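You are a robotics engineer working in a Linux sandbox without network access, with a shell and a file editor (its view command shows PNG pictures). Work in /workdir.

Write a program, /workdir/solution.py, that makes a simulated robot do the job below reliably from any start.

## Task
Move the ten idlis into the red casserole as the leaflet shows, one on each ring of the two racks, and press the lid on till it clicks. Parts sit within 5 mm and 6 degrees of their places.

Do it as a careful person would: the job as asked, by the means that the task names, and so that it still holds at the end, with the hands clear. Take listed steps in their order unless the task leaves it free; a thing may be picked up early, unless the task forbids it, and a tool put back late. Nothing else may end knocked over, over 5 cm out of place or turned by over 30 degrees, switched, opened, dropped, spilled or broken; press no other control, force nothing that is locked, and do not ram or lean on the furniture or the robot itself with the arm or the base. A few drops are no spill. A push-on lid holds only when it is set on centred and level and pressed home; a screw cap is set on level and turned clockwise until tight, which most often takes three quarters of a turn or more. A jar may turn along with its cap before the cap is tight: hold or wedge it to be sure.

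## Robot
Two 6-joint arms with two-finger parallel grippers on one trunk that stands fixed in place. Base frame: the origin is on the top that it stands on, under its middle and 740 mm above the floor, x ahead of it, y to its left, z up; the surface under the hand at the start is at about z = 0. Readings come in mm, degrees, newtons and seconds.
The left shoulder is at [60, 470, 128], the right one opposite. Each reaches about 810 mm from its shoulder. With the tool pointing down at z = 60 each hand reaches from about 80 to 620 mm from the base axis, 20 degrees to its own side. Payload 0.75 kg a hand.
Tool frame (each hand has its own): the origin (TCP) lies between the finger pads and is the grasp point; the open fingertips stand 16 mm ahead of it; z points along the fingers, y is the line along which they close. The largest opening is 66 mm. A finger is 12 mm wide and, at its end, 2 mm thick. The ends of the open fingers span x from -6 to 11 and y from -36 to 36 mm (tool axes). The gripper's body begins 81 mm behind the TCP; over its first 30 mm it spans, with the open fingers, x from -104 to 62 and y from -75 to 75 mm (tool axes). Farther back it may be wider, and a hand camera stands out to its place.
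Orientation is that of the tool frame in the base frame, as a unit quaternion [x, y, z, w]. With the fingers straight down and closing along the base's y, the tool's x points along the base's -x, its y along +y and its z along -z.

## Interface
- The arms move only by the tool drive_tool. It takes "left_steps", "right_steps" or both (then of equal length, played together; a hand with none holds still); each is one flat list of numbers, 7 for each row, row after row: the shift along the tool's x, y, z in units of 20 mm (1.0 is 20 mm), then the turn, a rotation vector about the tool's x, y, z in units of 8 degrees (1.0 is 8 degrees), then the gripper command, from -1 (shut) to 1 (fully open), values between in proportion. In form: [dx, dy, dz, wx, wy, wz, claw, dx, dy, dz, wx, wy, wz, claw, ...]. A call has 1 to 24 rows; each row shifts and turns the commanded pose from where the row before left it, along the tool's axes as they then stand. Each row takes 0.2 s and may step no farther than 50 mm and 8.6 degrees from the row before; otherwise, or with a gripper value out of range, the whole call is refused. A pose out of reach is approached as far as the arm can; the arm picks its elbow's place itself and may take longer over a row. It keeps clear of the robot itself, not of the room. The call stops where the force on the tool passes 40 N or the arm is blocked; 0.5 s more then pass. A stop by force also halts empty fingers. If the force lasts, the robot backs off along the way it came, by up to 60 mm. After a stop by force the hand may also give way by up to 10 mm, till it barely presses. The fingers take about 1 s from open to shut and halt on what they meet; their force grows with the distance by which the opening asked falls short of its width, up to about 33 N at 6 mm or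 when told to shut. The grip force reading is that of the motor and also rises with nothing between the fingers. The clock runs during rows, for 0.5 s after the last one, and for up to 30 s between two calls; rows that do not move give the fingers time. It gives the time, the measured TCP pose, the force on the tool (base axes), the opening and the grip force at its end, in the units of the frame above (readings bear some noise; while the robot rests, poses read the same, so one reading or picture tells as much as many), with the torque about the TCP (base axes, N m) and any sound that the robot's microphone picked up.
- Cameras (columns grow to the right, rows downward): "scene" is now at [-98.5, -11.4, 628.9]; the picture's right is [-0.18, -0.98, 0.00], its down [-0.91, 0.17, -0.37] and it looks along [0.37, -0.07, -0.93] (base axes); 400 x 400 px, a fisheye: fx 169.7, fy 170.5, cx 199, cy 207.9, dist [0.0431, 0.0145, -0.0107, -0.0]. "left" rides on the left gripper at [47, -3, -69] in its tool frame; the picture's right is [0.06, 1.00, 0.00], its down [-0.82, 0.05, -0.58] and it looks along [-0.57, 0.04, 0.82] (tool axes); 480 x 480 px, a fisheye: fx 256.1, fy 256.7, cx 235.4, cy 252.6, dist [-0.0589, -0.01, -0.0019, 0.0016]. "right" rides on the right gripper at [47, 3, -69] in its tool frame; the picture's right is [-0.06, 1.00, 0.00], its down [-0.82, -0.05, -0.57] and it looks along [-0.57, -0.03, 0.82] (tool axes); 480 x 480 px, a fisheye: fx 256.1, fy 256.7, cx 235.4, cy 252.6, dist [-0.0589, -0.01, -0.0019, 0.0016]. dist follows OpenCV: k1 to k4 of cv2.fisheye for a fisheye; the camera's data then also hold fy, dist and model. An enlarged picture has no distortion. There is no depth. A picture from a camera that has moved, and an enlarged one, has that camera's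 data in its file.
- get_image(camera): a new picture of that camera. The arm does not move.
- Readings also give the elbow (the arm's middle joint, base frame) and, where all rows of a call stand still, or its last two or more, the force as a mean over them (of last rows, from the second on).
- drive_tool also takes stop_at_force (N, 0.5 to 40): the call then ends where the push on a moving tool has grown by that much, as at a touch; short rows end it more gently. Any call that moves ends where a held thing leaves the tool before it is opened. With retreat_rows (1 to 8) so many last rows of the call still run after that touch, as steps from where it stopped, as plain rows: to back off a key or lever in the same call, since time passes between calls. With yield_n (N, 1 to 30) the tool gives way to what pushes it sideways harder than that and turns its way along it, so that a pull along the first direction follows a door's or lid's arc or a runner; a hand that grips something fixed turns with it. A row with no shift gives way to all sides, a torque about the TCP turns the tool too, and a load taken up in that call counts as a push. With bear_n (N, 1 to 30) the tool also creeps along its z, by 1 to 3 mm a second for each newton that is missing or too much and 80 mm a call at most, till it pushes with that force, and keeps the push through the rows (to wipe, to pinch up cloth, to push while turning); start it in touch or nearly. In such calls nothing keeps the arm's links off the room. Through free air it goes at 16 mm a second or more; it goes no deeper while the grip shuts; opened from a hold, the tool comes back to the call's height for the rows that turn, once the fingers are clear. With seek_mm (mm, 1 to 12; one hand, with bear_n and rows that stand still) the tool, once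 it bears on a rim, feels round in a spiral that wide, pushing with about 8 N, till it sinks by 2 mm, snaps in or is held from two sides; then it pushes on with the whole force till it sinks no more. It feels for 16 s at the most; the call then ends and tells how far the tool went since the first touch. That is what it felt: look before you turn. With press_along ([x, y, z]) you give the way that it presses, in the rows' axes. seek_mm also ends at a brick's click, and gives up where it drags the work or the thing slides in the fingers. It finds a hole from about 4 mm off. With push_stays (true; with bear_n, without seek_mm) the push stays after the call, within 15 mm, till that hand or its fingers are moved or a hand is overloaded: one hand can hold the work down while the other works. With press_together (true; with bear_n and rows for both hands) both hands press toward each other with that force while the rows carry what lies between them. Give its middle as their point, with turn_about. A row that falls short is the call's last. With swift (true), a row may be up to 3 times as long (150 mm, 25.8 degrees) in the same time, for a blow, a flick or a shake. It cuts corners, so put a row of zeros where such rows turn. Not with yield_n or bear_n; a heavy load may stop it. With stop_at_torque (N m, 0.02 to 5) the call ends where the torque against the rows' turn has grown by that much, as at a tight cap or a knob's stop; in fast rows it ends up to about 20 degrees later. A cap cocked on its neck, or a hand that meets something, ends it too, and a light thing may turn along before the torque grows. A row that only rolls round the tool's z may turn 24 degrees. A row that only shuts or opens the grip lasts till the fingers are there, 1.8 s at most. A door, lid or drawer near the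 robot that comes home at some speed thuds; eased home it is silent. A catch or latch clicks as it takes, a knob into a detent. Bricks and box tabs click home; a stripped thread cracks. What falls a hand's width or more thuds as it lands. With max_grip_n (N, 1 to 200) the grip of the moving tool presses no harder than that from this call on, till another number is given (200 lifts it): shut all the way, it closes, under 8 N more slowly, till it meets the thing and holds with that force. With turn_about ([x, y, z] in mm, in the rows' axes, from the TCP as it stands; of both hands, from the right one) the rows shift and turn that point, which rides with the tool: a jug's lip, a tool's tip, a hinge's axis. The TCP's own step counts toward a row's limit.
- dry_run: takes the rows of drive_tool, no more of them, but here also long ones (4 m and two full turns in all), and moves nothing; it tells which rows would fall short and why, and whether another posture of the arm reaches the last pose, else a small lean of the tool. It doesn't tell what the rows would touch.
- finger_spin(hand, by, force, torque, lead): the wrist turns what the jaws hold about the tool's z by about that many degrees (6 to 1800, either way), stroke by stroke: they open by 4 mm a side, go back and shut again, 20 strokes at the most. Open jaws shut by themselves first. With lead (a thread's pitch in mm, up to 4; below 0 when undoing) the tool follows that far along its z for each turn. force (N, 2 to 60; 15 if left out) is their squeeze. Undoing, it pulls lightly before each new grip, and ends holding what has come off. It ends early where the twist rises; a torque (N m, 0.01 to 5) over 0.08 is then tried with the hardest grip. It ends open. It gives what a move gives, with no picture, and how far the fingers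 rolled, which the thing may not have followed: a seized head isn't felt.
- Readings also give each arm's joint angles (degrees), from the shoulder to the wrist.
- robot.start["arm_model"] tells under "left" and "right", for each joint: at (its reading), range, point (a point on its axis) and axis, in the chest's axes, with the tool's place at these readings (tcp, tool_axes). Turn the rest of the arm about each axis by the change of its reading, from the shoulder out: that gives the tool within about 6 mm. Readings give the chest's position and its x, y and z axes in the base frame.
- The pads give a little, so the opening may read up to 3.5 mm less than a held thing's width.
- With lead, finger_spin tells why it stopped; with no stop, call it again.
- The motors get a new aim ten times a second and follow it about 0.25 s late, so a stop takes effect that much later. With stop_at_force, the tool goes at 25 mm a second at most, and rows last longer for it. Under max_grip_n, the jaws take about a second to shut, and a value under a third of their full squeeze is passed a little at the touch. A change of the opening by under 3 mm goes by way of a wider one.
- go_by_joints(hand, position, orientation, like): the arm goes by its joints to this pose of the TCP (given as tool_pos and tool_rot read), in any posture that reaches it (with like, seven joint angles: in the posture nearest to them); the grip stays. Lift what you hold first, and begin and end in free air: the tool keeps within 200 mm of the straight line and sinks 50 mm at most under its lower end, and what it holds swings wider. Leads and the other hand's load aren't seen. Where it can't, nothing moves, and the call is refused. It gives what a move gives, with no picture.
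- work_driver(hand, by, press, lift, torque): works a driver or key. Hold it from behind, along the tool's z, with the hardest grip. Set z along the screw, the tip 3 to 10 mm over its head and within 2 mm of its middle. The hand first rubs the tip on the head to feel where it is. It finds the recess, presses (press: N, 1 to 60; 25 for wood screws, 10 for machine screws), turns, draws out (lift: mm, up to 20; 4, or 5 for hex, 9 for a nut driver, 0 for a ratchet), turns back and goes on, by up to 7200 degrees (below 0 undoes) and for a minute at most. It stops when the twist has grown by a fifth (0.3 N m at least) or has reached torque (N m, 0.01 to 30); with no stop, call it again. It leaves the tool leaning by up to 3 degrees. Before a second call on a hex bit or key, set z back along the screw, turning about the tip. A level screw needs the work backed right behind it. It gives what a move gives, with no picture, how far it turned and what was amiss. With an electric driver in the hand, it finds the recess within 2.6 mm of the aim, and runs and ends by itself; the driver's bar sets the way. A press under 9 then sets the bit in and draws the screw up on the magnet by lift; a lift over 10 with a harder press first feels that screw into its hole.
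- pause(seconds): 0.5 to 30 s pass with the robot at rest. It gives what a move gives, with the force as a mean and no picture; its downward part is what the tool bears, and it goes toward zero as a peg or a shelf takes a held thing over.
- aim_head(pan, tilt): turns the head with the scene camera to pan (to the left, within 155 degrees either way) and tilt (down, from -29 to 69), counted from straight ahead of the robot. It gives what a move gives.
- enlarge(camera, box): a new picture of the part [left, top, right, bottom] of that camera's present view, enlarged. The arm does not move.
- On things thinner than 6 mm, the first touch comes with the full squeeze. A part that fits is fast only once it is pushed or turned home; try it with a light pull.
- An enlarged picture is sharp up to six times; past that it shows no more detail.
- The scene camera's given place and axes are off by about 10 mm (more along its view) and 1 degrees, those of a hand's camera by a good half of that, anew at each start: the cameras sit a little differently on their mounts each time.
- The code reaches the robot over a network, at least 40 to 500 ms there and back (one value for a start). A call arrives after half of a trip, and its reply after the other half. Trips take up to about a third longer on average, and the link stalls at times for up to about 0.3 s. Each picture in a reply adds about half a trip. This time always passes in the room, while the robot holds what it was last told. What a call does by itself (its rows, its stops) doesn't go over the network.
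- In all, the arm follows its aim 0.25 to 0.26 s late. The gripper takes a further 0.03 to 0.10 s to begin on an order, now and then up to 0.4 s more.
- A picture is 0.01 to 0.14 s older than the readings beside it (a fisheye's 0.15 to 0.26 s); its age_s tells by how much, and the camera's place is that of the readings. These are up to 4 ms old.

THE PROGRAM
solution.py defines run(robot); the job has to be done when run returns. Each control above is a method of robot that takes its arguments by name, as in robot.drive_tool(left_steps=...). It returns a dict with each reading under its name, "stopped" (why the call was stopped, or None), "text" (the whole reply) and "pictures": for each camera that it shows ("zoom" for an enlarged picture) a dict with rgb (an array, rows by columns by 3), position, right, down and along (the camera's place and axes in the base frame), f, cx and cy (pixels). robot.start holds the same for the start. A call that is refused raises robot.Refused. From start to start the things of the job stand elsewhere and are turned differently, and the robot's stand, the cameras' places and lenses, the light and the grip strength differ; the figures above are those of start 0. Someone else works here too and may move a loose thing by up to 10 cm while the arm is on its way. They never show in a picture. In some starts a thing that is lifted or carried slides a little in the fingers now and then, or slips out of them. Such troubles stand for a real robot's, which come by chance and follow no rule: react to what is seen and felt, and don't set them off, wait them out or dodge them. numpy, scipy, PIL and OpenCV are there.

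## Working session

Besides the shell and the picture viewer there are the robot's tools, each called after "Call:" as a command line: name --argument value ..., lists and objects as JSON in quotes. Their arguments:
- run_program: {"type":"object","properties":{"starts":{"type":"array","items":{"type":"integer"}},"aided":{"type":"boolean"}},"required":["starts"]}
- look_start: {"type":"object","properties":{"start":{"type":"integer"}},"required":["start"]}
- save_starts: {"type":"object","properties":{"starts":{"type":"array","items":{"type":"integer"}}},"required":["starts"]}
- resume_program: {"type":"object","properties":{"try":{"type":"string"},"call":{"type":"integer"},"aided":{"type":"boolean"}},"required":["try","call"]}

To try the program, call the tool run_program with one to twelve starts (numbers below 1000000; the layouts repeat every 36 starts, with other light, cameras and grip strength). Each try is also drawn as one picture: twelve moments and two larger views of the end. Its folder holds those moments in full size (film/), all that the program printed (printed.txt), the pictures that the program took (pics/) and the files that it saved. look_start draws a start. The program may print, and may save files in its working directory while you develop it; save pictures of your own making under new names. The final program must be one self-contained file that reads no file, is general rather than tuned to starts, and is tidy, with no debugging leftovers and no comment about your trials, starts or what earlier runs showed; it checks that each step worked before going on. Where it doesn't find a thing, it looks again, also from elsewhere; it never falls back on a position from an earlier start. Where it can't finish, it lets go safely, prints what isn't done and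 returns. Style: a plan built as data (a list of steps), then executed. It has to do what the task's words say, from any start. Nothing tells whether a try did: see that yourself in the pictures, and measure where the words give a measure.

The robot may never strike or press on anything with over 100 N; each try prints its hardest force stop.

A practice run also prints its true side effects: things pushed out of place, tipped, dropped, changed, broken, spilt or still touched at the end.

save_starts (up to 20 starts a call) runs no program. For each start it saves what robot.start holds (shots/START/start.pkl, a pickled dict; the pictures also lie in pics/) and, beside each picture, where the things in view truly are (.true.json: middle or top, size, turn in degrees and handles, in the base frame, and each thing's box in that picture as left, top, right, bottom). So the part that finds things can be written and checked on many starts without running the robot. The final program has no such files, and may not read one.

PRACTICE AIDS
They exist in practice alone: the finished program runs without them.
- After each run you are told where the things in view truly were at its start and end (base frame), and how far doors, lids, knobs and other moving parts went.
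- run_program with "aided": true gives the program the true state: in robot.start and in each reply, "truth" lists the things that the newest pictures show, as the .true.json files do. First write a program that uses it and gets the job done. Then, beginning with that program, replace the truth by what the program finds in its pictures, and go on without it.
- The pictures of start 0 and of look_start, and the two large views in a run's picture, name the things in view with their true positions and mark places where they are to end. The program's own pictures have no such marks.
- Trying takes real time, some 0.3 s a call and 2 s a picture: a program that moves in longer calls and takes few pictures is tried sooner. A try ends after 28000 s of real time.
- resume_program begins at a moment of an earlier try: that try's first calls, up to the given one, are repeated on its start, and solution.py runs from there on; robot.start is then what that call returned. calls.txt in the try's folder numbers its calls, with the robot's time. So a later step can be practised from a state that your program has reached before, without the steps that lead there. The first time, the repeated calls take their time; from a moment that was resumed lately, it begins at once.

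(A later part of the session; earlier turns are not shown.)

Call:
run_program --starts '[0]' --aided true

```text
start 0: the program ran to its end; ended at 10 s after 24 calls; force stops 0; side effects: none; picture: runs/004_start0/film.png
truly, at the start (base frame, mm): red casserole middle [307.0, -172.0, 45.0], turned -87.0 degrees; small rack middle [321.0, -433.0, 16.0], turned -96.0 degrees; small idli middle [664.0, 161.0, 12.0], turned 39.0 degrees; small idli middle [334.0, 162.0, 17.0], turned -23.0 degrees; small idli middle [155.0, 151.0, 12.0], turned -45.0 degrees; small idli middle [266.0, 69.0, 17.0], turned 111.0 degrees; small idli middle [185.0, 260.0, 12.0], turned -139.0 degrees; large rack middle [601.0, -535.0, 16.0], turned -152.0 degrees; small idli middle [504.0, 33.0, 12.0], turned 48.0 degrees; small idli middle [644.0, 328.0, 12.0], turned 89.0 degrees; small idli middle [461.0, 414.0, 12.0], turned 58.0 degrees; small idli middle [456.0, 199.0, 17.0], turned 86.0 degrees; small idli middle [506.0, -90.0, 12.0], turned 90.0 degrees; red lid middle [254.0, -700.0, 27.0], turned 95.0 degrees; muslin-lined steamer plate middle [315.0, 105.0, 17.0], turned -90.0 degrees; muslin-lined steamer plate middle [505.0, 235.0, 17.0], turned -90.0 degrees
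truly, at the end (base frame, mm): red casserole middle [307.0, -172.0, 45.0], turned -87.0 degrees; small rack middle [321.0, -433.0, 16.0], turned -96.0 degrees; small idli middle [664.0, 161.0, 12.0], turned 39.0 degrees; small idli middle [334.0, 162.0, 17.0], turned -23.0 degrees; small idli middle [155.0, 151.0, 12.0], turned -45.0 degrees; small idli middle [266.0, 69.0, 17.0], turned 111.0 degrees; small idli middle [185.0, 260.0, 12.0], turned -139.0 degrees; large rack middle [601.0, -535.0, 16.0], turned -152.0 degrees; small idli middle [504.0, 33.0, 12.0], turned 48.0 degrees; small idli middle [644.0, 328.0, 12.0], turned 89.0 degrees; small idli middle [461.0, 414.0, 12.0], turned 58.0 degrees; small idli middle [456.0, 199.0, 17.0], turned 86.0 degrees; small idli middle [506.0, -90.0, 12.0], turned 90.0 degrees; red lid middle [254.0, -700.0, 27.0], turned 95.0 degrees
000e-01,  6.686e+02]), 'right': array([ 0.0012, -1.    ,  0.    ]), 'down': array([-6.432e-01, -7.000e-04, -7.657e-01]), 'along': array([ 0.7657,  0.0009, -0.6432]), 'f': 1198.6, 'cx': -199.4, 'cy': 344.8, 'age_s': 0.248, 'rgb': (400, 400, 3)}
7.87 times; it has an f, cx and cy of its own {'position': array([-6.350e+01,  1.000e-01,  6.686e+02]), 'right': array([ 0.0012, -1.    ,  0.    ]), 'down': array([-0.6432, -0.0008, -0.7657]), 'along': array([ 0.7657,  0.0009, -0.6432]), 'f': 1335.3, 'cx': 94.7, 'cy': 199.4, 'age_s': 0.246, 'rgb': (400, 400, 3)}
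7.33 times; it has an f, cx and cy of its own {'position': array([-6.350e+01,  1.000e-01,  6.686e+02]), 'right': array([ 0.0012, -1.    ,  0.    ]), 'down': array([-6.432e-01, -7.000e-04, -7.657e-01]), 'along': array([ 0.7657,  0.0009, -0.6432]), 'f': 1243.5, 'cx': -169.4, 'cy': 199.0, 'age_s': 0.25, 'rgb': (400, 400, 3)}
3.60 times; it has an f, cx and cy of its own {'position': array([-6.350e+01,  1.000e-01,  6.686e+02]), 'right': array([ 0.0012, -1.    ,  0.    ]), 'down': array([-6.432e-01, -7.000e-04, -7.657e-01]), 'along': array([ 0.7657,  0.0009, -0.6432]), 'f': 610.9, 'cx': 24.2, 'cy': -39.9, 'age_s': 0.238, 'rgb': (400, 400, 3)}
4.39 times; it has an f, cx and cy of its own {'position': array([-6.350e+01,  1.000e-01,  6.686e+02]), 'right': array([ 0.0012, -1.    ,  0.    ]), 'down': array([-6.432e-01, -7.000e-04, -7.657e-01]), 'along': array([ 0.7657,  0.0009, -0.6432]), 'f': 744.2, 'cx': -279.5, 'cy': -85.0, 'age_s': 0.249, 'rgb': (400, 400, 3)}
4.96 times; it has an f, cx and cy of its own {'position': array([-6.350e+01,  1.000e-01,  6.686e+02]), 'right': array([ 0.0012, -1.    ,  0.    ]), 'down': array([-6.432e-01, -7.000e-04, -7.657e-01]), 'along': array([ 0.7657,  0.0009, -0.6432]), 'f': 841.9, 'cx': -303.7, 'cy': 127.9, 'age_s': 0.227, 'rgb': (400, 400, 3)}
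2.74 times; it has an f, cx and cy of its own {'position': array([-6.350e+01,  1.000e-01,  6.686e+02]), 'right': array([ 0.0012, -1.    ,  0.    ]), 'down': array([-6.432e-01, -7.000e-04, -7.657e-01]), 'along': array([ 0.7657,  0.0009, -0.6432]), 'f': 464.9, 'cx': -338.5, 'cy': -36.6, 'age_s': 0.225, 'rgb': (400, 400, 3)}
5.72 times; it has an f, cx and cy of its own {'position': array([-6.350e+01,  1.000e-01,  6.686e+02]), 'right': array([ 0.0012, -1.    ,  0.    ]), 'down': array([-6.432e-01, -7.000e-04, -7.657e-01]), 'along': array([ 0.7657,  0.0009, -0.6432]), 'f': 970.5, 'cx': 354.3, 'cy': -161.5, 'age_s': 0.236, 'rgb': (400, 400, 3)}
```

```bash
cd /workdir; ls runs/004_start0 runs/004_start0/pics; head -c 5000 runs/004_start0/printed.txt; cat runs/004_start0/calls.txt | cut -c1-200; python3 -c "
import cv2,glob,numpy as np
f=sorted(glob.glob('runs/004_start0/pics/*zoom*.png')); print(f)
ims=[cv2.imread(x) for x in f]
cv2.imwrite('tmp/a.png',np.vstack([np.hstack([cv2.resize(i,(700,700),interpolation=cv2.INTER_CUBIC) for i in ims[a:a+2]]) for a in (1,3)]))
cv2.imwrite('tmp/b.png',np.vstack([np.hstack([cv2.resize(ims[i],(540,540),interpolation=cv2.INTER_CUBIC) for i in a]) for a in ((0,5,6),(7,8,9))]))
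"
```

```text
runs/004_start0:
calls.txt
film
film.png
pics
printed.txt
solution.py

runs/004_start0/pics:
000_left.json
000_left.png
000_right.json
000_right.png
000_scene.json
000_scene.png
005_scene.json
005_scene.png
006_scene.json
006_scene.png
007_zoom.json
007_zoom.png
008_scene.json
008_scene.png
009_zoom.json
009_zoom.png
010_scene.json
010_scene.png
011_zoom.json
011_zoom.png
012_scene.json
012_scene.png
013_zoom.json
013_zoom.png
014_scene.json
014_scene.png
015_zoom.json
015_zoom.png
016_scene.json
016_scene.png
017_zoom.json
017_zoom.png
018_scene.json
018_scene.png
019_zoom.json
019_zoom.png
020_scene.json
020_scene.png
021_zoom.json
021_zoom.png
022_scene.json
022_scene.png
023_zoom.json
023_zoom.png
024_scene.json
024_scene.png
025_zoom.json
025_zoom.png
['stopped', 'text', 'time', 'left_tool_pos', 'left_tool_rot', 'left_contact_force', 'left_torque', 'left_grip_width', 'left_gripper_force', 'left_joint angles', 'left_elbow', 'right_tool_pos', 'right_tool_rot', 'right_contact_force', 'right_torque', 'right_grip_width', 'right_gripper_force', 'right_joint angles', 'right_elbow', 'chest position', 'chest axes', 'head pan, tilt', 'truth', 'pictures', 'arm_model']
time: 2.6
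left_tool_pos: [315.7, 158.9, 234.8]
left_tool_rot: [0.003, 1.0, 0.007, -0.004]
left_contact_force: [0.7, 0.3, -0.1]
left_torque: [-0.08, -0.02, 0.01]
left_grip_width: 66.3
left_gripper_force: 0.0
left_joint angles: [50.7, 9.1, 0.0, 77.1, -0.1, 94.7, 50.3]
left_elbow: [126.0, 390.8, 414.1]
right_tool_pos: [332.1, -482.7, 272.8]
right_tool_rot: [0.0, 1.0, 0.006, -0.007]
right_contact_force: [1.0, -1.0, -2.7]
right_torque: [-0.02, -0.15, -0.01]
right_grip_width: 66.0
right_gripper_force: 0.1
right_joint angles: [-3.1, -15.3, 0.0, 97.8, 0.7, 98.5, -3.0]
right_elbow: [40.0, -468.4, 432.9]
right joints allow a turn about the tool's z of: [170.0, -170.0]
chest position: [0.0, -0.1, 128.1]
chest axes: [[1.0, 0.0, 0.0], [0.0, 1.0, 0.0], [0.0, 0.0, 1.0]]
head pan, tilt: [-10.6, 68.0]
dict_keys(['stopped', 'text', 'time', 'left_tool_pos', 'left_tool_rot', 'left_contact_force', 'left_torque', 'left_grip_width', 'left_gripper_force', 'left_joint angles', 'left_elbow', 'right_tool_pos', 'right_tool_rot', 'right_contact_force', 'right_torque', 'right_grip_width', 'right_gripper_force', 'right_joint angles', 'right_elbow', "right joints allow a turn about the tool's z of", 'chest position', 'chest axes', 'head pan, tilt', 'truth', 'pictures']) dict_keys([])
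time: 5.3
left_tool_pos: [248.0, 519.9, 275.0]
left_tool_rot: [-0.002, 1.0, -0.009, -0.002]
left_contact_force: [-0.4, -0.9, -3.6]
left_torque: [0.08, -0.19, -0.02]
left_grip_width: 66.3
left_gripper_force: 0.1
left_joint angles: [-15.7, -30.0, 0.0, 109.0, 0.9, 101.5, -15.4]
left_elbow: [-36.3, 441.2, 417.1]
right_tool_pos: [332.1, -482.1, 273.6]
right_tool_rot: [-0.001, 1.0, 0.008, -0.007]
right_contact_force: [0.8, 1.2, -1.6]
right_torque: [-0.06, -0.07, -0.01]
right_grip_width: 66.0
right_gripper_force: 0.0
right_joint angles: [-3.2, -15.4, 0.0, 97.6, 0.9, 98.6, -3.2]
right_elbow: [40.0, -468.4, 432.9]
left joints allow a turn about the tool's z of: [160.0, -190.0]
chest position: [0.0, -0.1, 128.1]
chest axes: [[1.0, 0.0, 0.0], [0.0, 1.0, 0.0], [0.0, 0.0, 1.0]]
head pan, tilt: [-10.6, 68.0]
time: 6.7
left_tool_pos: [248.0, 520.1, 275.5]
left_tool_rot: [-0.003, 1.0, -0.009, -0.002]
left_contact_force: [-1.2, -0.7, -2.7]
left_torque: [0.12, -0.13, 0.04]
left_grip_width: 66.3
left_gripper_force: 0.0
left_joint angles: [-15.9, -30.0, 0.0, 108.9, 0.9, 101.6, -15.5]
left_elbow: [-36.3, 441.2, 417.1]
right_tool_pos: [332.1, -482.1, 273.9]
right_tool_rot: [-0.001, 1.0, 0.008, -0.006]
right_contact_force: [1.4, 0.2, -1.0]
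right_torque: [-0.05, -0.02, 0.01]
right_grip_width: 66.0
right_gripper_force: 0.0
right_joint angles: [-3.2, -15.4, 0.0, 97.6, 0.9, 98.6, -3.2]
right_elbow: [40.0, -468.4, 432.9]
chest position: [0.0, -0.1, 128.1]
chest axes: [[1.0, 0.0, 0.0], [0.0, 1.0, 0.0], [0.0, 0.0, 1.0]]
head pan, tilt: [0.1, 40.0]
taken
3.64 times; it has an f, cx and cy of its own {'position': array([-6.350e+01,  1.000e-01,  6.686e+02]), 'right': array([ 0.0012, -1.    ,  0.    ]), 'down': array([-6.432e-01, -7.000e-04, -7.657e-01]), 'along': array([ 0.7657,  0.0009, -0.6432]), 'f': 617.2, 'cx': 67.9, 'cy': 233.1, 'age_s': 0.219, 'rgb': (400, 400, 3)}
7.75 times; it has an f, cx and cy of its own {'position': array([-6.350e+01,  1.000e-01,  6.686e+02]), 'right': array([ 0.0012, -1.    ,  0.    ]), 'down': array([-6.432e-01, -7.000e-04, -7.657e-01]), 'along': array([ 0.7657,  0.0009, -0.6432]), 'f': 1314.7, 'cx': 87.1, 'cy': 351.4, 'age_s': 0.227, 'rgb': (400, 400, 3)}
7.06 times; it has an f, cx and cy of its own {'position': array([-6.350e+01,  1.000e-01,  6.686e+02]), 'right': array([ 0.0012, -1.    ,  0.    ]), 'down': array([-6.432e-01, -7.000e-04, -7.657e-01]), 'along': array([ 0.7657,  0.0009, -0.6432]), 'f': 1198.6, 'cx': -199.4, 'cy': 344.8, 'age_s': 0.248, 'rgb': (400, 400, 3)}
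7.87 times; it has an f, cx and cy of its own {'position': array([-6.350e+01,  1.000e-01,  6.686e+02]), 'right': array([ 0.0012, -1.    ,  0.    ]), 'down': array([-0.6432, -0.0008, -0.7657]), 'along': array([ 0.7657,  0.0009, -0.6432]), 'f': 1335.3, 'cx': 94.7, 'cy': 199.4, 'age_s': 0.246, 'rgb': (400, 400, 3)}
7.33 times; it has an f, cx and cy of its own {'position': array([-6.350e+01,  1.000e-01,  6.686e+02]), 'right': array([ 0.0012, -1.    ,  0.    ]), 'down': array([-6.432e-01, -7.000e-04, -7.657e-01]), 'along': array([ 0.7657,  0.0009, -0.6432]), 'f': 1243.5, 'cx': -169.4, 'cy': 199.0, 'age_s': 0.25, 'rgb': (400, 400, 3)}
3.60 times; it has an f, cx and cy of its own {'position': array([-6.350e+01,  1.000e-01,  6.686e+02]), 'right': array([ 0.0012, -1.    ,  0.    ]), 'down'1 2.6 s drive_tool
2 5.3 s drive_tool
3 6.7 s aim_head
4 6.8 s get_image
5 7.0 s get_image
6 7.1 s enlarge
7 7.3 s get_image
8 7.5 s enlarge
9 7.6 s get_image
10 7.8 s enlarge
11 8.0 s get_image
12 8.1 s enlarge
13 8.3 s get_image
14 8.5 s enlarge
15 8.7 s get_image
16 8.8 s enlarge
17 9.0 s get_image
18 9.1 s enlarge
19 9.3 s get_image
20 9.4 s enlarge
21 9.6 s get_image
22 9.8 s enlarge
23 9.9 s get_image
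24 10.1 s enlarge
['runs/004_start0/pics/007_zoom.png', 'runs/004_start0/pics/009_zoom.png', 'runs/004_start0/pics/011_zoom.png', 'runs/004_start0/pics/013_zoom.png', 'runs/004_start0/pics/015_zoom.png', 'runs/004_start0/pics/017_zoom.png', 'runs/004_start0/pics/019_zoom.png', 'runs/004_start0/pics/021_zoom.png', 'runs/004_start0/pics/023_zoom.png', 'runs/004_start0/pics/025_zoom.png']
```

View /workdir/tmp/a.png

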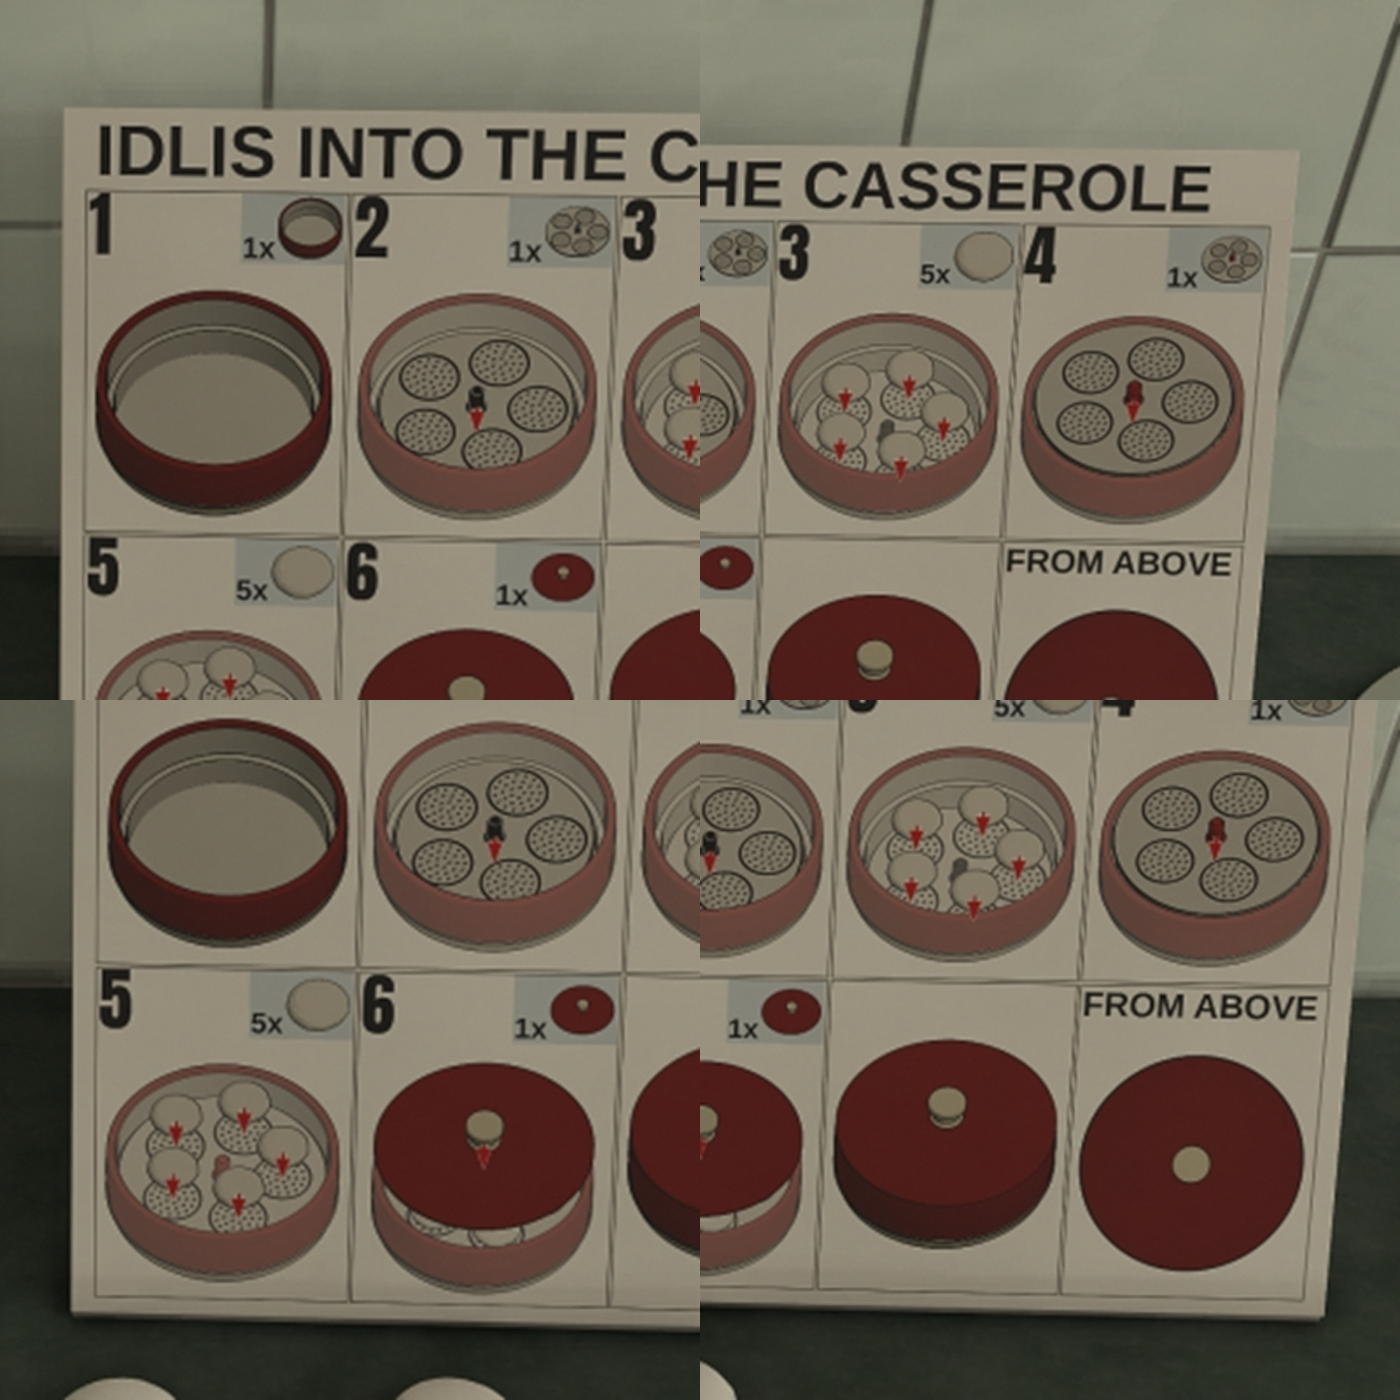

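View /workdir/tmp/b.png

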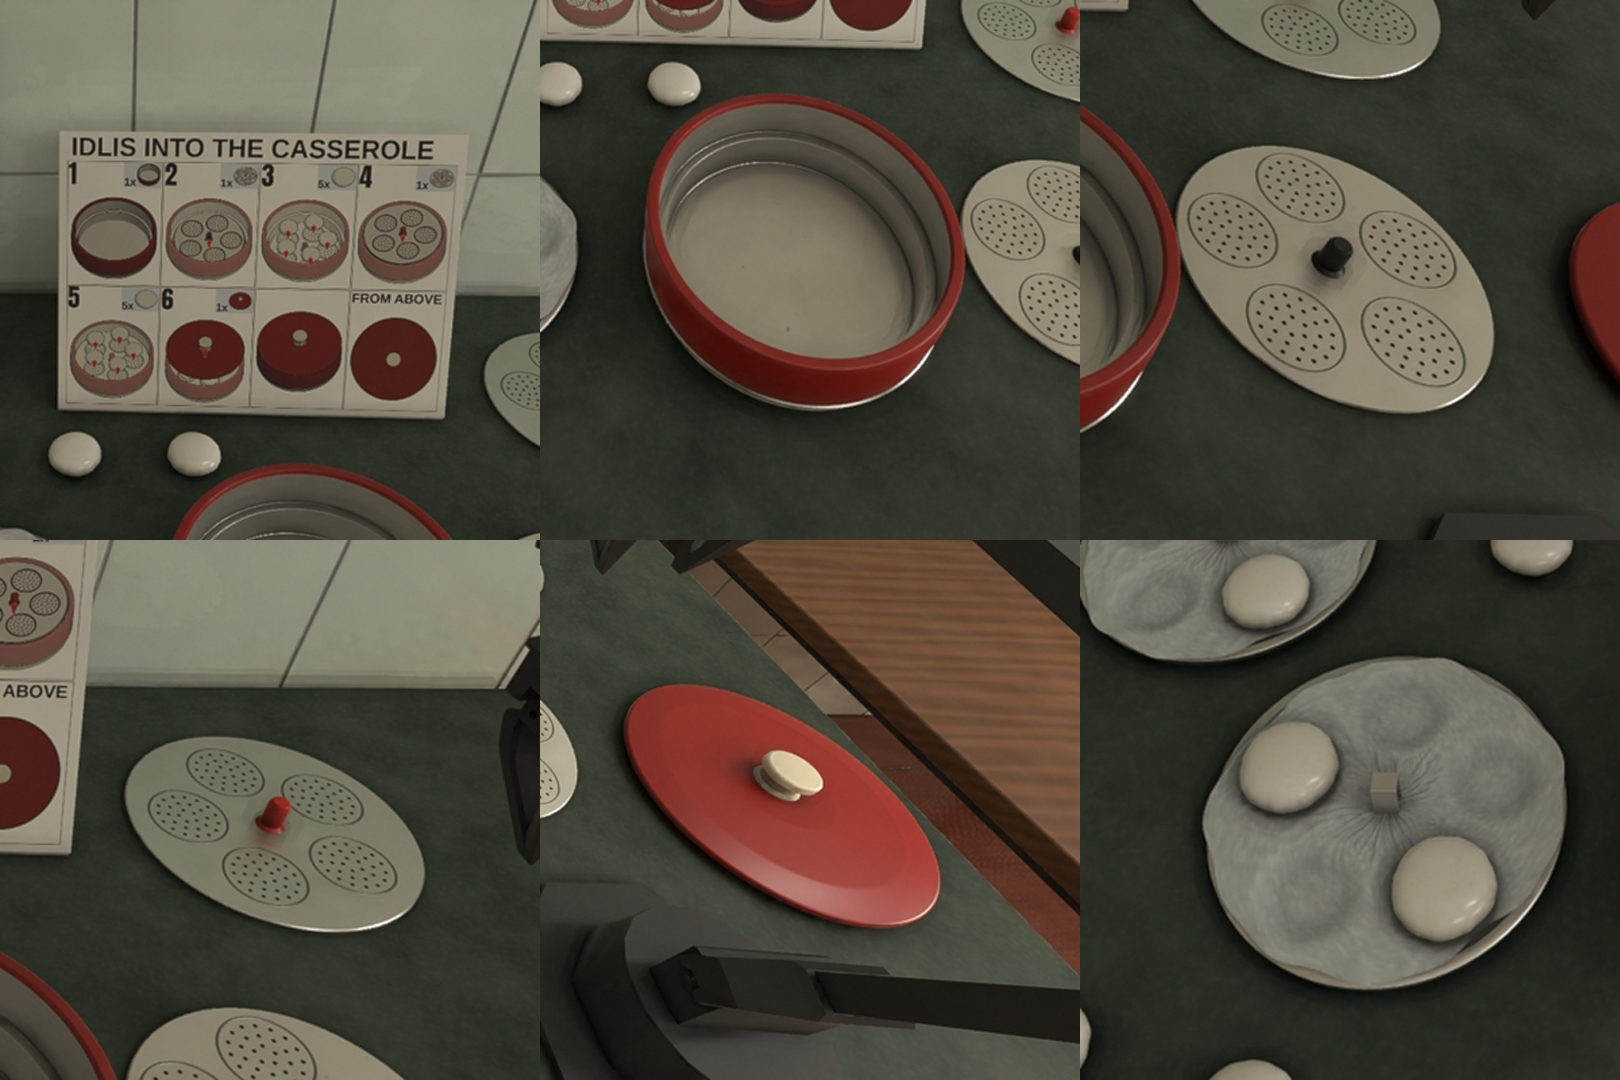

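View /workdir/runs/004_start0/film.png

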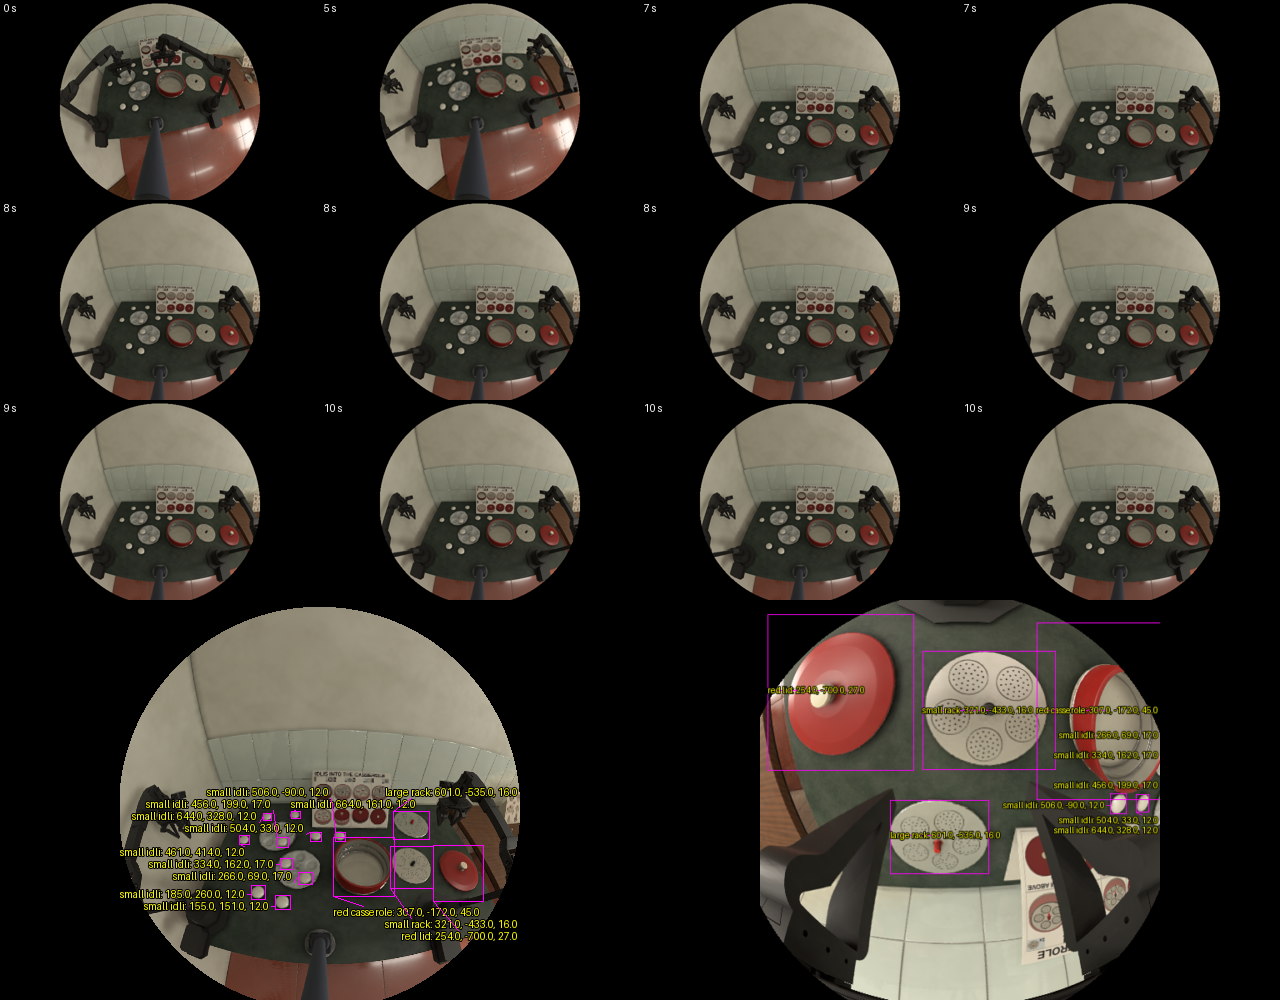

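```bash
cd /workdir; cat > tmp/boxchk.py <<'E'
import json,pickle,numpy as np
from scipy.spatial.transform import Rotation as R
from scipy.optimize import least_squares
def proj(p,P,dR=np.zeros(3),dt=np.zeros(3)):
    M=np.array([p['right'],p['down'],p['along']])
    M=M@R.from_rotvec(dR).as_matrix().T
    d=(P-p['position']-dt)@M.T
    r=np.hypot(d[:,0],d[:,1]); th=np.arctan2(r,d[:,2]);k=p['dist']
    td=th*(1+k[0]*th**2+k[1]*th**4+k[2]*th**6+k[3]*th**8)
    return np.c_[p['cx']+p['f']*td*d[:,0]/r,p['cy']+p['fy']*td*d[:,1]/r]
for i in range(6):
    s=pickle.load(open(f'shots/{i}/start.pkl','rb'))
    for c in ['scene','left','right']:
        p=s['pictures'][c]
        T=[t for t in json.load(open(f'shots/{i}/pics/000_{c}.true.json'))['things'] if 'box' in t]
        def res(x):
            out=[]
            for t in T:
                C=np.array([[a,b,cc] for a in(-.5,.5) for b in (-.5,.5) for cc in (-.5,.5)])*t['size']
                C=R.from_euler('z',t['yaw'],degrees=True).apply(C)+t['centre']
                uv=proj(p,C,np.radians(x[:3]),x[3:])
                b=np.r_[uv.min(0),uv.max(0)]
                ok=(np.array(t['box'])>0)&(np.array(t['box'])<p['rgb'].shape[0]-1)
                out+=list((b-t['box'])[ok])
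            return np.array(out)
        r0=res(np.zeros(6)); o=least_squares(res,np.zeros(6),loss='soft_l1')
        print(i,c,len(T),'rms0',r0.std().round(2),'rms',o.fun.std().round(2),np.median(abs(o.fun)).round(2),o.x.round(1))
s=pickle.load(open(f'shots/0/start.pkl','rb'))
m=s['arm_model']['right']
P=np.array(m['point']);print(np.linalg.norm(P[3]-P[1]),np.linalg.norm(P[5]-P[3]),np.linalg.norm(np.array(m['tcp'])-P[5]))
for i in range(8):
    s=pickle.load(open(f'shots/{i}/start.pkl','rb'))
    for h in ['left','right']:
        p=s['pictures'][h]; Q=R.from_quat(s[h+'_tool_rot']).inv()
        print(i,h,Q.apply(p['position']-s[h+'_tool_pos']).round(1),Q.apply(p['along']).round(3),Q.apply(p['right']).round(3),p['f'],p['fy'],p['cx'],p['cy'],p['dist'])
    p=s['pictures']['scene'];print(p['f'],p['fy'],p['cx'],p['cy'],p['dist'],p['position'])
E
python3 tmp/boxchk.py
```

```text
0 scene 15 rms0 3.95 rms 3.51 1.68 [ -0.4  -0.6   0.9 -27.3   6.   40.6]
0 left 13 rms0 14.21 rms 11.03 5.37 [-2.7  2.2  0.2 -6.4 -2.4 26.3]
0 right 14 rms0 13.61 rms 12.53 5.77 [ -2.2  -7.   -0.4 -43.4  12.7  -6. ]
1 scene 16 rms0 3.27 rms 2.47 1.74 [-0.3  1.2  0.8 10.8 -1.3 43.1]
1 left 13 rms0 9.33 rms 7.47 3.29 [  1.6  -2.3  -2.6 -12.4   3.2   4.9]
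1 right 15 rms0 13.24 rms 9.07 4.3 [-2.6 -3.4  3.2 -8.5  4.6 17.9]
2 scene 16 rms0 3.12 rms 2.94 2.04 [-1.8  0.5  0.2 -7.1 15.8 22.2]
2 left 13 rms0 11.16 rms 9.29 5.01 [  3.1   2.1   1.4  -8.3 -20.1  32.8]
2 right 12 rms0 21.43 rms 15.61 6.37 [ -3.4  -8.9  -5.1 -27.6  28.5 -26.2]
3 scene 15 rms0 5.02 rms 4.75 2.49 [-2.4  0.9  0.1 -8.1 30.  55.3]
3 left 14 rms0 12.64 rms 10.46 3.57 [ -0.7  -4.8  -0.4 -11.6   3.9   2.1]
3 right 13 rms0 12.93 rms 8.95 4.57 [  1.6  -0.8   1.6 -23.7  -1.1  14.7]
4 scene 14 rms0 4.29 rms 3.73 1.42 [-2.1  1.  -0.6 -1.9 29.2 65.1]
4 left 15 rms0 9.89 rms 8.25 2.87 [-1.2 -0.6 -3.2 -7.6 -0.3  3.6]
4 right 13 rms0 8.33 rms 7.93 3.27 [ -0.7  -2.2  -1.  -11.5   2.    2.5]
5 scene 16 rms0 3.46 rms 2.89 1.68 [ -1.2   0.6  -0.2 -26.8  13.3  39.1]
5 left 15 rms0 11.74 rms 10.87 4.82 [-1.4 -1.  -0.9 -1.7 -0.7 -6.6]
5 right 15 rms0 9.83 rms 8.25 3.44 [ -1.2  -3.1  -1.3 -15.6  10.1  12.1]
305.85839860955264 299.98098273057246 199.7164239615761
0 left [ 46.9  -2.7 -68.2] [-0.573  0.038  0.818] [ 0.061  0.998 -0.003] 256.1 256.7 235.4 252.6 [-0.0589 -0.01   -0.0019  0.0016]
0 right [ 47.2   2.9 -68.4] [-0.574 -0.033  0.818] [-0.06   0.998 -0.001] 256.1 256.7 235.4 252.6 [-0.0589 -0.01   -0.0019  0.0016]
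169.7 170.5 199.0 207.9 [ 0.0431  0.0145 -0.0107 -0.    ] [-98.5 -11.4 628.9]
1 left [ 46.5  -3.2 -68.4] [-0.575  0.035  0.818] [0.062 0.998 0.001] 256.1 256.7 235.4 252.6 [-0.0589 -0.01   -0.0019  0.0016]
1 right [ 47.    3.1 -68.7] [-0.574 -0.035  0.818] [-0.06   0.998  0.   ] 256.1 256.7 235.4 252.6 [-0.0589 -0.01   -0.0019  0.0016]
169.7 170.5 199.0 207.9 [ 0.0431  0.0145 -0.0107 -0.    ] [-78.3   7.3 646.7]
2 left [ 45.9  -2.4 -67.8] [-0.574  0.037  0.818] [ 0.062  0.998 -0.002] 256.1 256.7 235.4 252.6 [-0.0589 -0.01   -0.0019  0.0016]
2 right [ 47.2   3.2 -68.8] [-0.574 -0.033  0.818] [-0.059  0.998 -0.001] 256.1 256.7 235.4 252.6 [-0.0589 -0.01   -0.0019  0.0016]
169.7 170.5 199.0 207.9 [ 0.0431  0.0145 -0.0107 -0.    ] [-70.9   3.  656. ]
3 left [ 47.8  -2.9 -68.2] [-0.573  0.033  0.819] [0.059 0.998 0.001] 256.1 256.7 235.4 252.6 [-0.0589 -0.01   -0.0019  0.0016]
3 right [ 46.9   2.6 -68.6] [-0.573 -0.036  0.819] [-0.062  0.998  0.001] 256.1 256.7 235.4 252.6 [-0.0589 -0.01   -0.0019  0.0016]
169.7 170.5 199.0 207.9 [ 0.0431  0.0145 -0.0107 -0.    ] [-97.1 -33.2 635.7]
4 left [ 46.8  -2.2 -68.1] [-0.573  0.036  0.819] [ 0.06   0.998 -0.002] 256.1 256.7 235.4 252.6 [-0.0589 -0.01   -0.0019  0.0016]
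4 right [ 47.5   2.5 -68.9] [-0.574 -0.033  0.818] [-0.059  0.998 -0.001] 256.1 256.7 235.4 252.6 [-0.0589 -0.01   -0.0019  0.0016]
169.7 170.5 199.0 207.9 [ 0.0431  0.0145 -0.0107 -0.    ] [-68.9 -28.1 666.2]
5 left [ 46.3  -2.6 -68.4] [-0.573  0.035  0.819] [ 0.059  0.998 -0.001] 256.1 256.7 235.4 252.6 [-0.0589 -0.01   -0.0019  0.0016]
5 right [ 47.4   3.2 -68.8] [-0.573 -0.037  0.818] [-0.062  0.998  0.001] 256.1 256.7 235.4 252.6 [-0.0589 -0.01   -0.0019  0.0016]
169.7 170.5 199.0 207.9 [ 0.0431  0.0145 -0.0107 -0.    ] [-92.3   3.9 633. ]
6 left [ 47.7  -2.3 -67.9] [-0.572  0.036  0.819] [ 0.062  0.998 -0.001] 256.1 256.7 235.4 252.6 [-0.0589 -0.01   -0.0019  0.0016]
6 right [ 47.3   2.3 -68.9] [-0.572 -0.033  0.819] [-0.059  0.998 -0.001] 256.1 256.7 235.4 252.6 [-0.0589 -0.01   -0.0019  0.0016]
169.7 170.5 199.0 207.9 [ 0.0431  0.0145 -0.0107 -0.    ] [-84.1 -47.  656.1]
7 left [ 46.2  -2.3 -68.2] [-0.575  0.035  0.817] [0.062 0.998 0.   ] 256.1 256.7 235.4 252.6 [-0.0589 -0.01   -0.0019  0.0016]
7 right [ 47.3   3.3 -68.8] [-0.575 -0.035  0.817] [-0.06   0.998  0.001] 256.1 256.7 235.4 252.6 [-0.0589 -0.01   -0.0019  0.0016]
169.7 170.5 199.0 207.9 [ 0.0431  0.0145 -0.0107 -0.    ] [-98.6  -1.5 628.1]
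```

```bash
cd /workdir; cat > solution.py <<'E'
import numpy as np, pickle
from scipy.spatial.transform import Rotation as R

def pose(r, h):
    return np.array(r[h+'_tool_pos'],float), R.from_quat(r[h+'_tool_rot'])

def rows(p0,R0,p1,R1,grip,step=40,ang=8):
    n=int(max(1,np.ceil(np.linalg.norm(p1-p0)/step),np.ceil(np.degrees((R0.inv()*R1).magnitude())/ang)))
    w=(R0.inv()*R1).as_rotvec()/n
    out=[];Rc=R0
    for i in range(n):
        out+=list(Rc.inv().apply((p1-p0)/n)/20)+list(np.degrees(w)/8)+[grip]
        Rc=Rc*R.from_rotvec(w)
    return [float(v) for v in out]
D=R.from_quat([0,1,0,0])
def run(robot):
    r=robot.start
    log=[]
    def show(tag,r,h='right'):
        p,Q=pose(r,h)
        print(tag,'t',r['time'],p,np.degrees((Q*D.inv()).as_rotvec()).round(2),r[h+'_contact_force'],r[h+'_grip_width'],r[h+'_gripper_force'],r['stopped'])
    show('start',r)
    for i in range(4):
        r=robot.drive_tool(right_steps=[0,0,0,0,0,0,1]); show('zero',r)
    for d in [(0,0,20),(0,0,0),(0,0,-20),(0,0,0),(0,0,2),(0,0,2),(0,0,2),(0,0,2),(0,0,-2),(0,0,-2),(0,0,-2),(0,0,-2),(2,0,0),(2,0,0),(2,0,0),(2,0,0),(-2,0,0),(-2,0,0),(-2,0,0),(-2,0,0),(0,2,0),(0,2,0),(0,2,0),(0,2,0),(0,-2,0),(0,-2,0),(0,-2,0),(0,-2,0),(0,40,0),(0,-40,0),(40,0,0),(-40,0,0)]:
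        r=robot.drive_tool(right_steps=[d[0]/20,d[1]/20,d[2]/20,0,0,0,1]); show(str(d),r)
    for i in range(3):
        r=robot.pause(seconds=1); show('pause',r)
    def pic(tag,cam='right',box=None):
        x=robot.get_image(camera=cam) if box is None else robot.enlarge(camera=cam,box=box)
        log.append((tag,dict(r),x))
        if len(log)<3: print(x.keys(), x['text'])
    def go(p1,Q1=D,g=1,h='right'):
        nonlocal r
        p,Q=pose(r,h)
        r=robot.drive_tool(**{h+'_steps':rows(p,Q,np.array(p1,float),Q1,g)+[0,0,0,0,0,0,g]}); show('go '+str(p1),r,h)
    go([307,-172,235])
    pic('cas235')
    go([307,-172,150]); pic('cas150')
    go([307,-172,100]); pic('cas100')
    go([307,-172,60]); pic('cas60')
    pic('cas60z',box=[0,120,240,360]);pic('cas60z',box=[240,120,480,360])
    for g in (0,-1):
        r=robot.drive_tool(right_steps=[0,0,0,0,0,0,g]*2); show('grip',r); pic(f'g{g}'); pic(f'g{g}z',box=[120,120,360,360])
    go([307,-172,170])
    go([321,-433,170]); pic('sr170')
    go([321,-433,110]); pic('sr110')
    go([321,-433,70]); pic('sr70')
    go([321,-433,170])
    go([601,-535,170]); pic('lr170')
    go([601,-535,90]); pic('lr90')
    go([601,-535,170])
    go([254,-700,200]); pic('lid200')
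    go([254,-700,110]); pic('lid110')
    pickle.dump(log,open('log.pkl','wb'))
E
```

```text
(no output)
```

Call:
run_program --starts '[0]' --aided true

```text
start 0: the program ran to its end; ended at 63 s after 72 calls; force stops 0; side effects: none; picture: runs/005_start0/film.png
truly, at the start (base frame, mm): red casserole middle [307.0, -172.0, 45.0], turned -87.0 degrees; small rack middle [321.0, -433.0, 16.0], turned -96.0 degrees; small idli middle [664.0, 161.0, 12.0], turned 39.0 degrees; small idli middle [334.0, 162.0, 17.0], turned -23.0 degrees; small idli middle [155.0, 151.0, 12.0], turned -45.0 degrees; small idli middle [266.0, 69.0, 17.0], turned 111.0 degrees; small idli middle [185.0, 260.0, 12.0], turned -139.0 degrees; large rack middle [601.0, -535.0, 16.0], turned -152.0 degrees; small idli middle [504.0, 33.0, 12.0], turned 48.0 degrees; small idli middle [644.0, 328.0, 12.0], turned 89.0 degrees; small idli middle [461.0, 414.0, 12.0], turned 58.0 degrees; small idli middle [456.0, 199.0, 17.0], turned 86.0 degrees; small idli middle [506.0, -90.0, 12.0], turned 90.0 degrees; red lid middle [254.0, -700.0, 27.0], turned 95.0 degrees; muslin-lined steamer plate middle [315.0, 105.0, 17.0], turned -90.0 degrees; muslin-lined steamer plate middle [505.0, 235.0, 17.0], turned -90.0 degrees
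truly, at the end (base frame, mm): red casserole middle [307.0, -172.0, 45.0], turned -87.0 degrees; small rack middle [321.0, -433.0, 16.0], turned -96.0 degrees; small idli middle [664.0, 161.0, 12.0], turned 39.0 degrees; small idli middle [334.0, 162.0, 17.0], turned -23.0 degrees; small idli middle [155.0, 151.0, 12.0], turned -45.0 degrees; small idli middle [266.0, 69.0, 17.0], turned 111.0 degrees; small idli middle [185.0, 260.0, 12.0], turned -139.0 degrees; large rack middle [601.0, -535.0, 16.0], turned -152.0 degrees; small idli middle [504.0, 33.0, 12.0], turned 48.0 degrees; small idli middle [644.0, 328.0, 12.0], turned 89.0 degrees; small idli middle [461.0, 414.0, 12.0], turned 58.0 degrees; small idli middle [456.0, 199.0, 17.0], turned 86.0 degrees; small idli middle [506.0, -90.0, 12.0], turned 90.0 degrees; red lid middle [254.0, -700.0, 27.0], turned 95.0 degrees; muslin-lined steamer plate middle [315.0, 105.0, 17.0], turned -90.0 degrees; muslin-lined steamer plate middle [505.0, 235.0, 17.0], turned -90.0 degrees
.6] [-1.03  0.8   0.23] [3.4, 5.3, 2.9] 66.0 0.0 None
(0, -2, 0) t 26.6 [ 335.3 -107.3  229.2] [-1.15  0.92  0.34] [4.9, 6.1, 3.5] 66.0 0.2 None
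(0, 40, 0) t 27.4 [332.2 -72.  235.5] [-0.46  0.46  0.46] [-4.7, -6.5, -4.5] 66.0 0.1 None
(0, -40, 0) t 28.2 [ 335.9 -108.5  230.7] [-1.26  0.92  0.  ] [4.2, 7.0, 3.1] 66.0 0.0 None
(40, 0, 0) t 29.1 [ 296.7 -106.9  229.8] [-1.26  0.8   0.57] [4.6, 7.2, 2.4] 66.0 0.2 None
(-40, 0, 0) t 29.9 [ 334.8 -112.5  234.6] [-0.46  0.34 -0.11] [-4.1, -5.1, -3.7] 66.0 0.1 None
pause t 31.5 [ 335.2 -112.   234.8] [-0.46  0.23  0.  ] [-4.3, -5.4, -3.5] 66.0 0.0 None
pause t 33.1 [ 335.3 -111.8  234.8] [-0.46  0.23  0.  ] [-3.3, -4.6, -3.3] 66.0 0.0 None
pause t 34.7 [ 335.4 -111.7  234.9] [-0.46  0.23  0.  ] [-4.4, -4.3, -2.1] 66.0 0.0 None
go [307, -172, 235] t 35.9 [ 307.4 -169.2  230.4] [-0.46  0.69  0.11] [5.8, 5.1, 2.5] 66.0 0.0 None
dict_keys(['stopped', 'text', 'taken', 'truth', 'pictures']) taken
go [307, -172, 150] t 37.5 [ 306.3 -171.   155.8] [ 0.57 -0.57  0.46] [2.2, 1.6, 1.7] 66.0 0.1 None
dict_keys(['stopped', 'text', 'taken', 'truth', 'pictures']) taken
go [307, -172, 100] t 38.9 [ 309.6 -170.9  103.9] [ 0.46 -0.34 -0.11] [0.2, 1.0, 2.8] 66.0 0.0 None
go [307, -172, 60] t 40.3 [ 306.9 -173.5   60.2] [ 0.11 -0.11  0.  ] [0.2, 0.2, 3.0] 66.0 0.1 None
grip t 42.5 [ 306.  -174.4   58.1] [-0.46  0.23  0.  ] [-2.6, -2.0, 0.1] 32.7 0.1 None
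grip t 44.4 [ 306.2 -174.6   57.9] [-0.46  0.23  0.  ] [-0.9, -0.9, 0.7] 0.0 25.9 None
go [307, -172, 170] t 46.2 [ 307.9 -172.7  156.8] [-1.03  0.69 -0.23] [0.5, -0.2, -3.2] 66.1 0.0 None
go [321, -433, 170] t 48.4 [ 322.  -432.6  175.6] [ 1.26 -0.34  0.  ] [4.8, -0.4, 0.0] 66.1 0.0 None
go [321, -433, 110] t 49.8 [ 319.4 -432.7  113.8] [ 0.69 -0.69 -0.11] [0.5, -0.6, 2.6] 66.1 0.1 None
go [321, -433, 70] t 51.1 [ 320.3 -433.4   69.5] [-0.11  0.    0.11] [-0.1, -1.8, 2.7] 66.1 0.1 None
go [321, -433, 170] t 52.7 [ 318.1 -432.4  161.7] [-0.34  1.49  0.  ] [-0.4, -0.9, -3.4] 66.1 0.0 None
go [601, -535, 170] t 55.2 [ 601.7 -536.   178.8] [ 0.46 -0.57 -0.34] [-11.3, 0.7, -4.6] 66.1 0.1 None
go [601, -535, 90] t 56.8 [ 602.7 -536.3   80.9] [0.11 0.92 0.  ] [9.6, -2.1, 1.3] 66.1 0.0 None
go [601, -535, 170] t 58.3 [ 598.3 -532.9  169.2] [-0.11  0.23  0.23] [-4.2, 0.7, -2.9] 66.1 0.2 None
go [254, -700, 200] t 61.1 [ 256.7 -701.9  198.7] [ 0.46 -1.49 -0.11] [2.0, -4.3, 0.5] 66.1 0.1 None
go [254, -700, 110] t 62.7 [ 252.6 -699.1  116.6] [-0.34 -0.69  0.34] [0.7, -0.1, 1.8] 66.1 0.1 None
```

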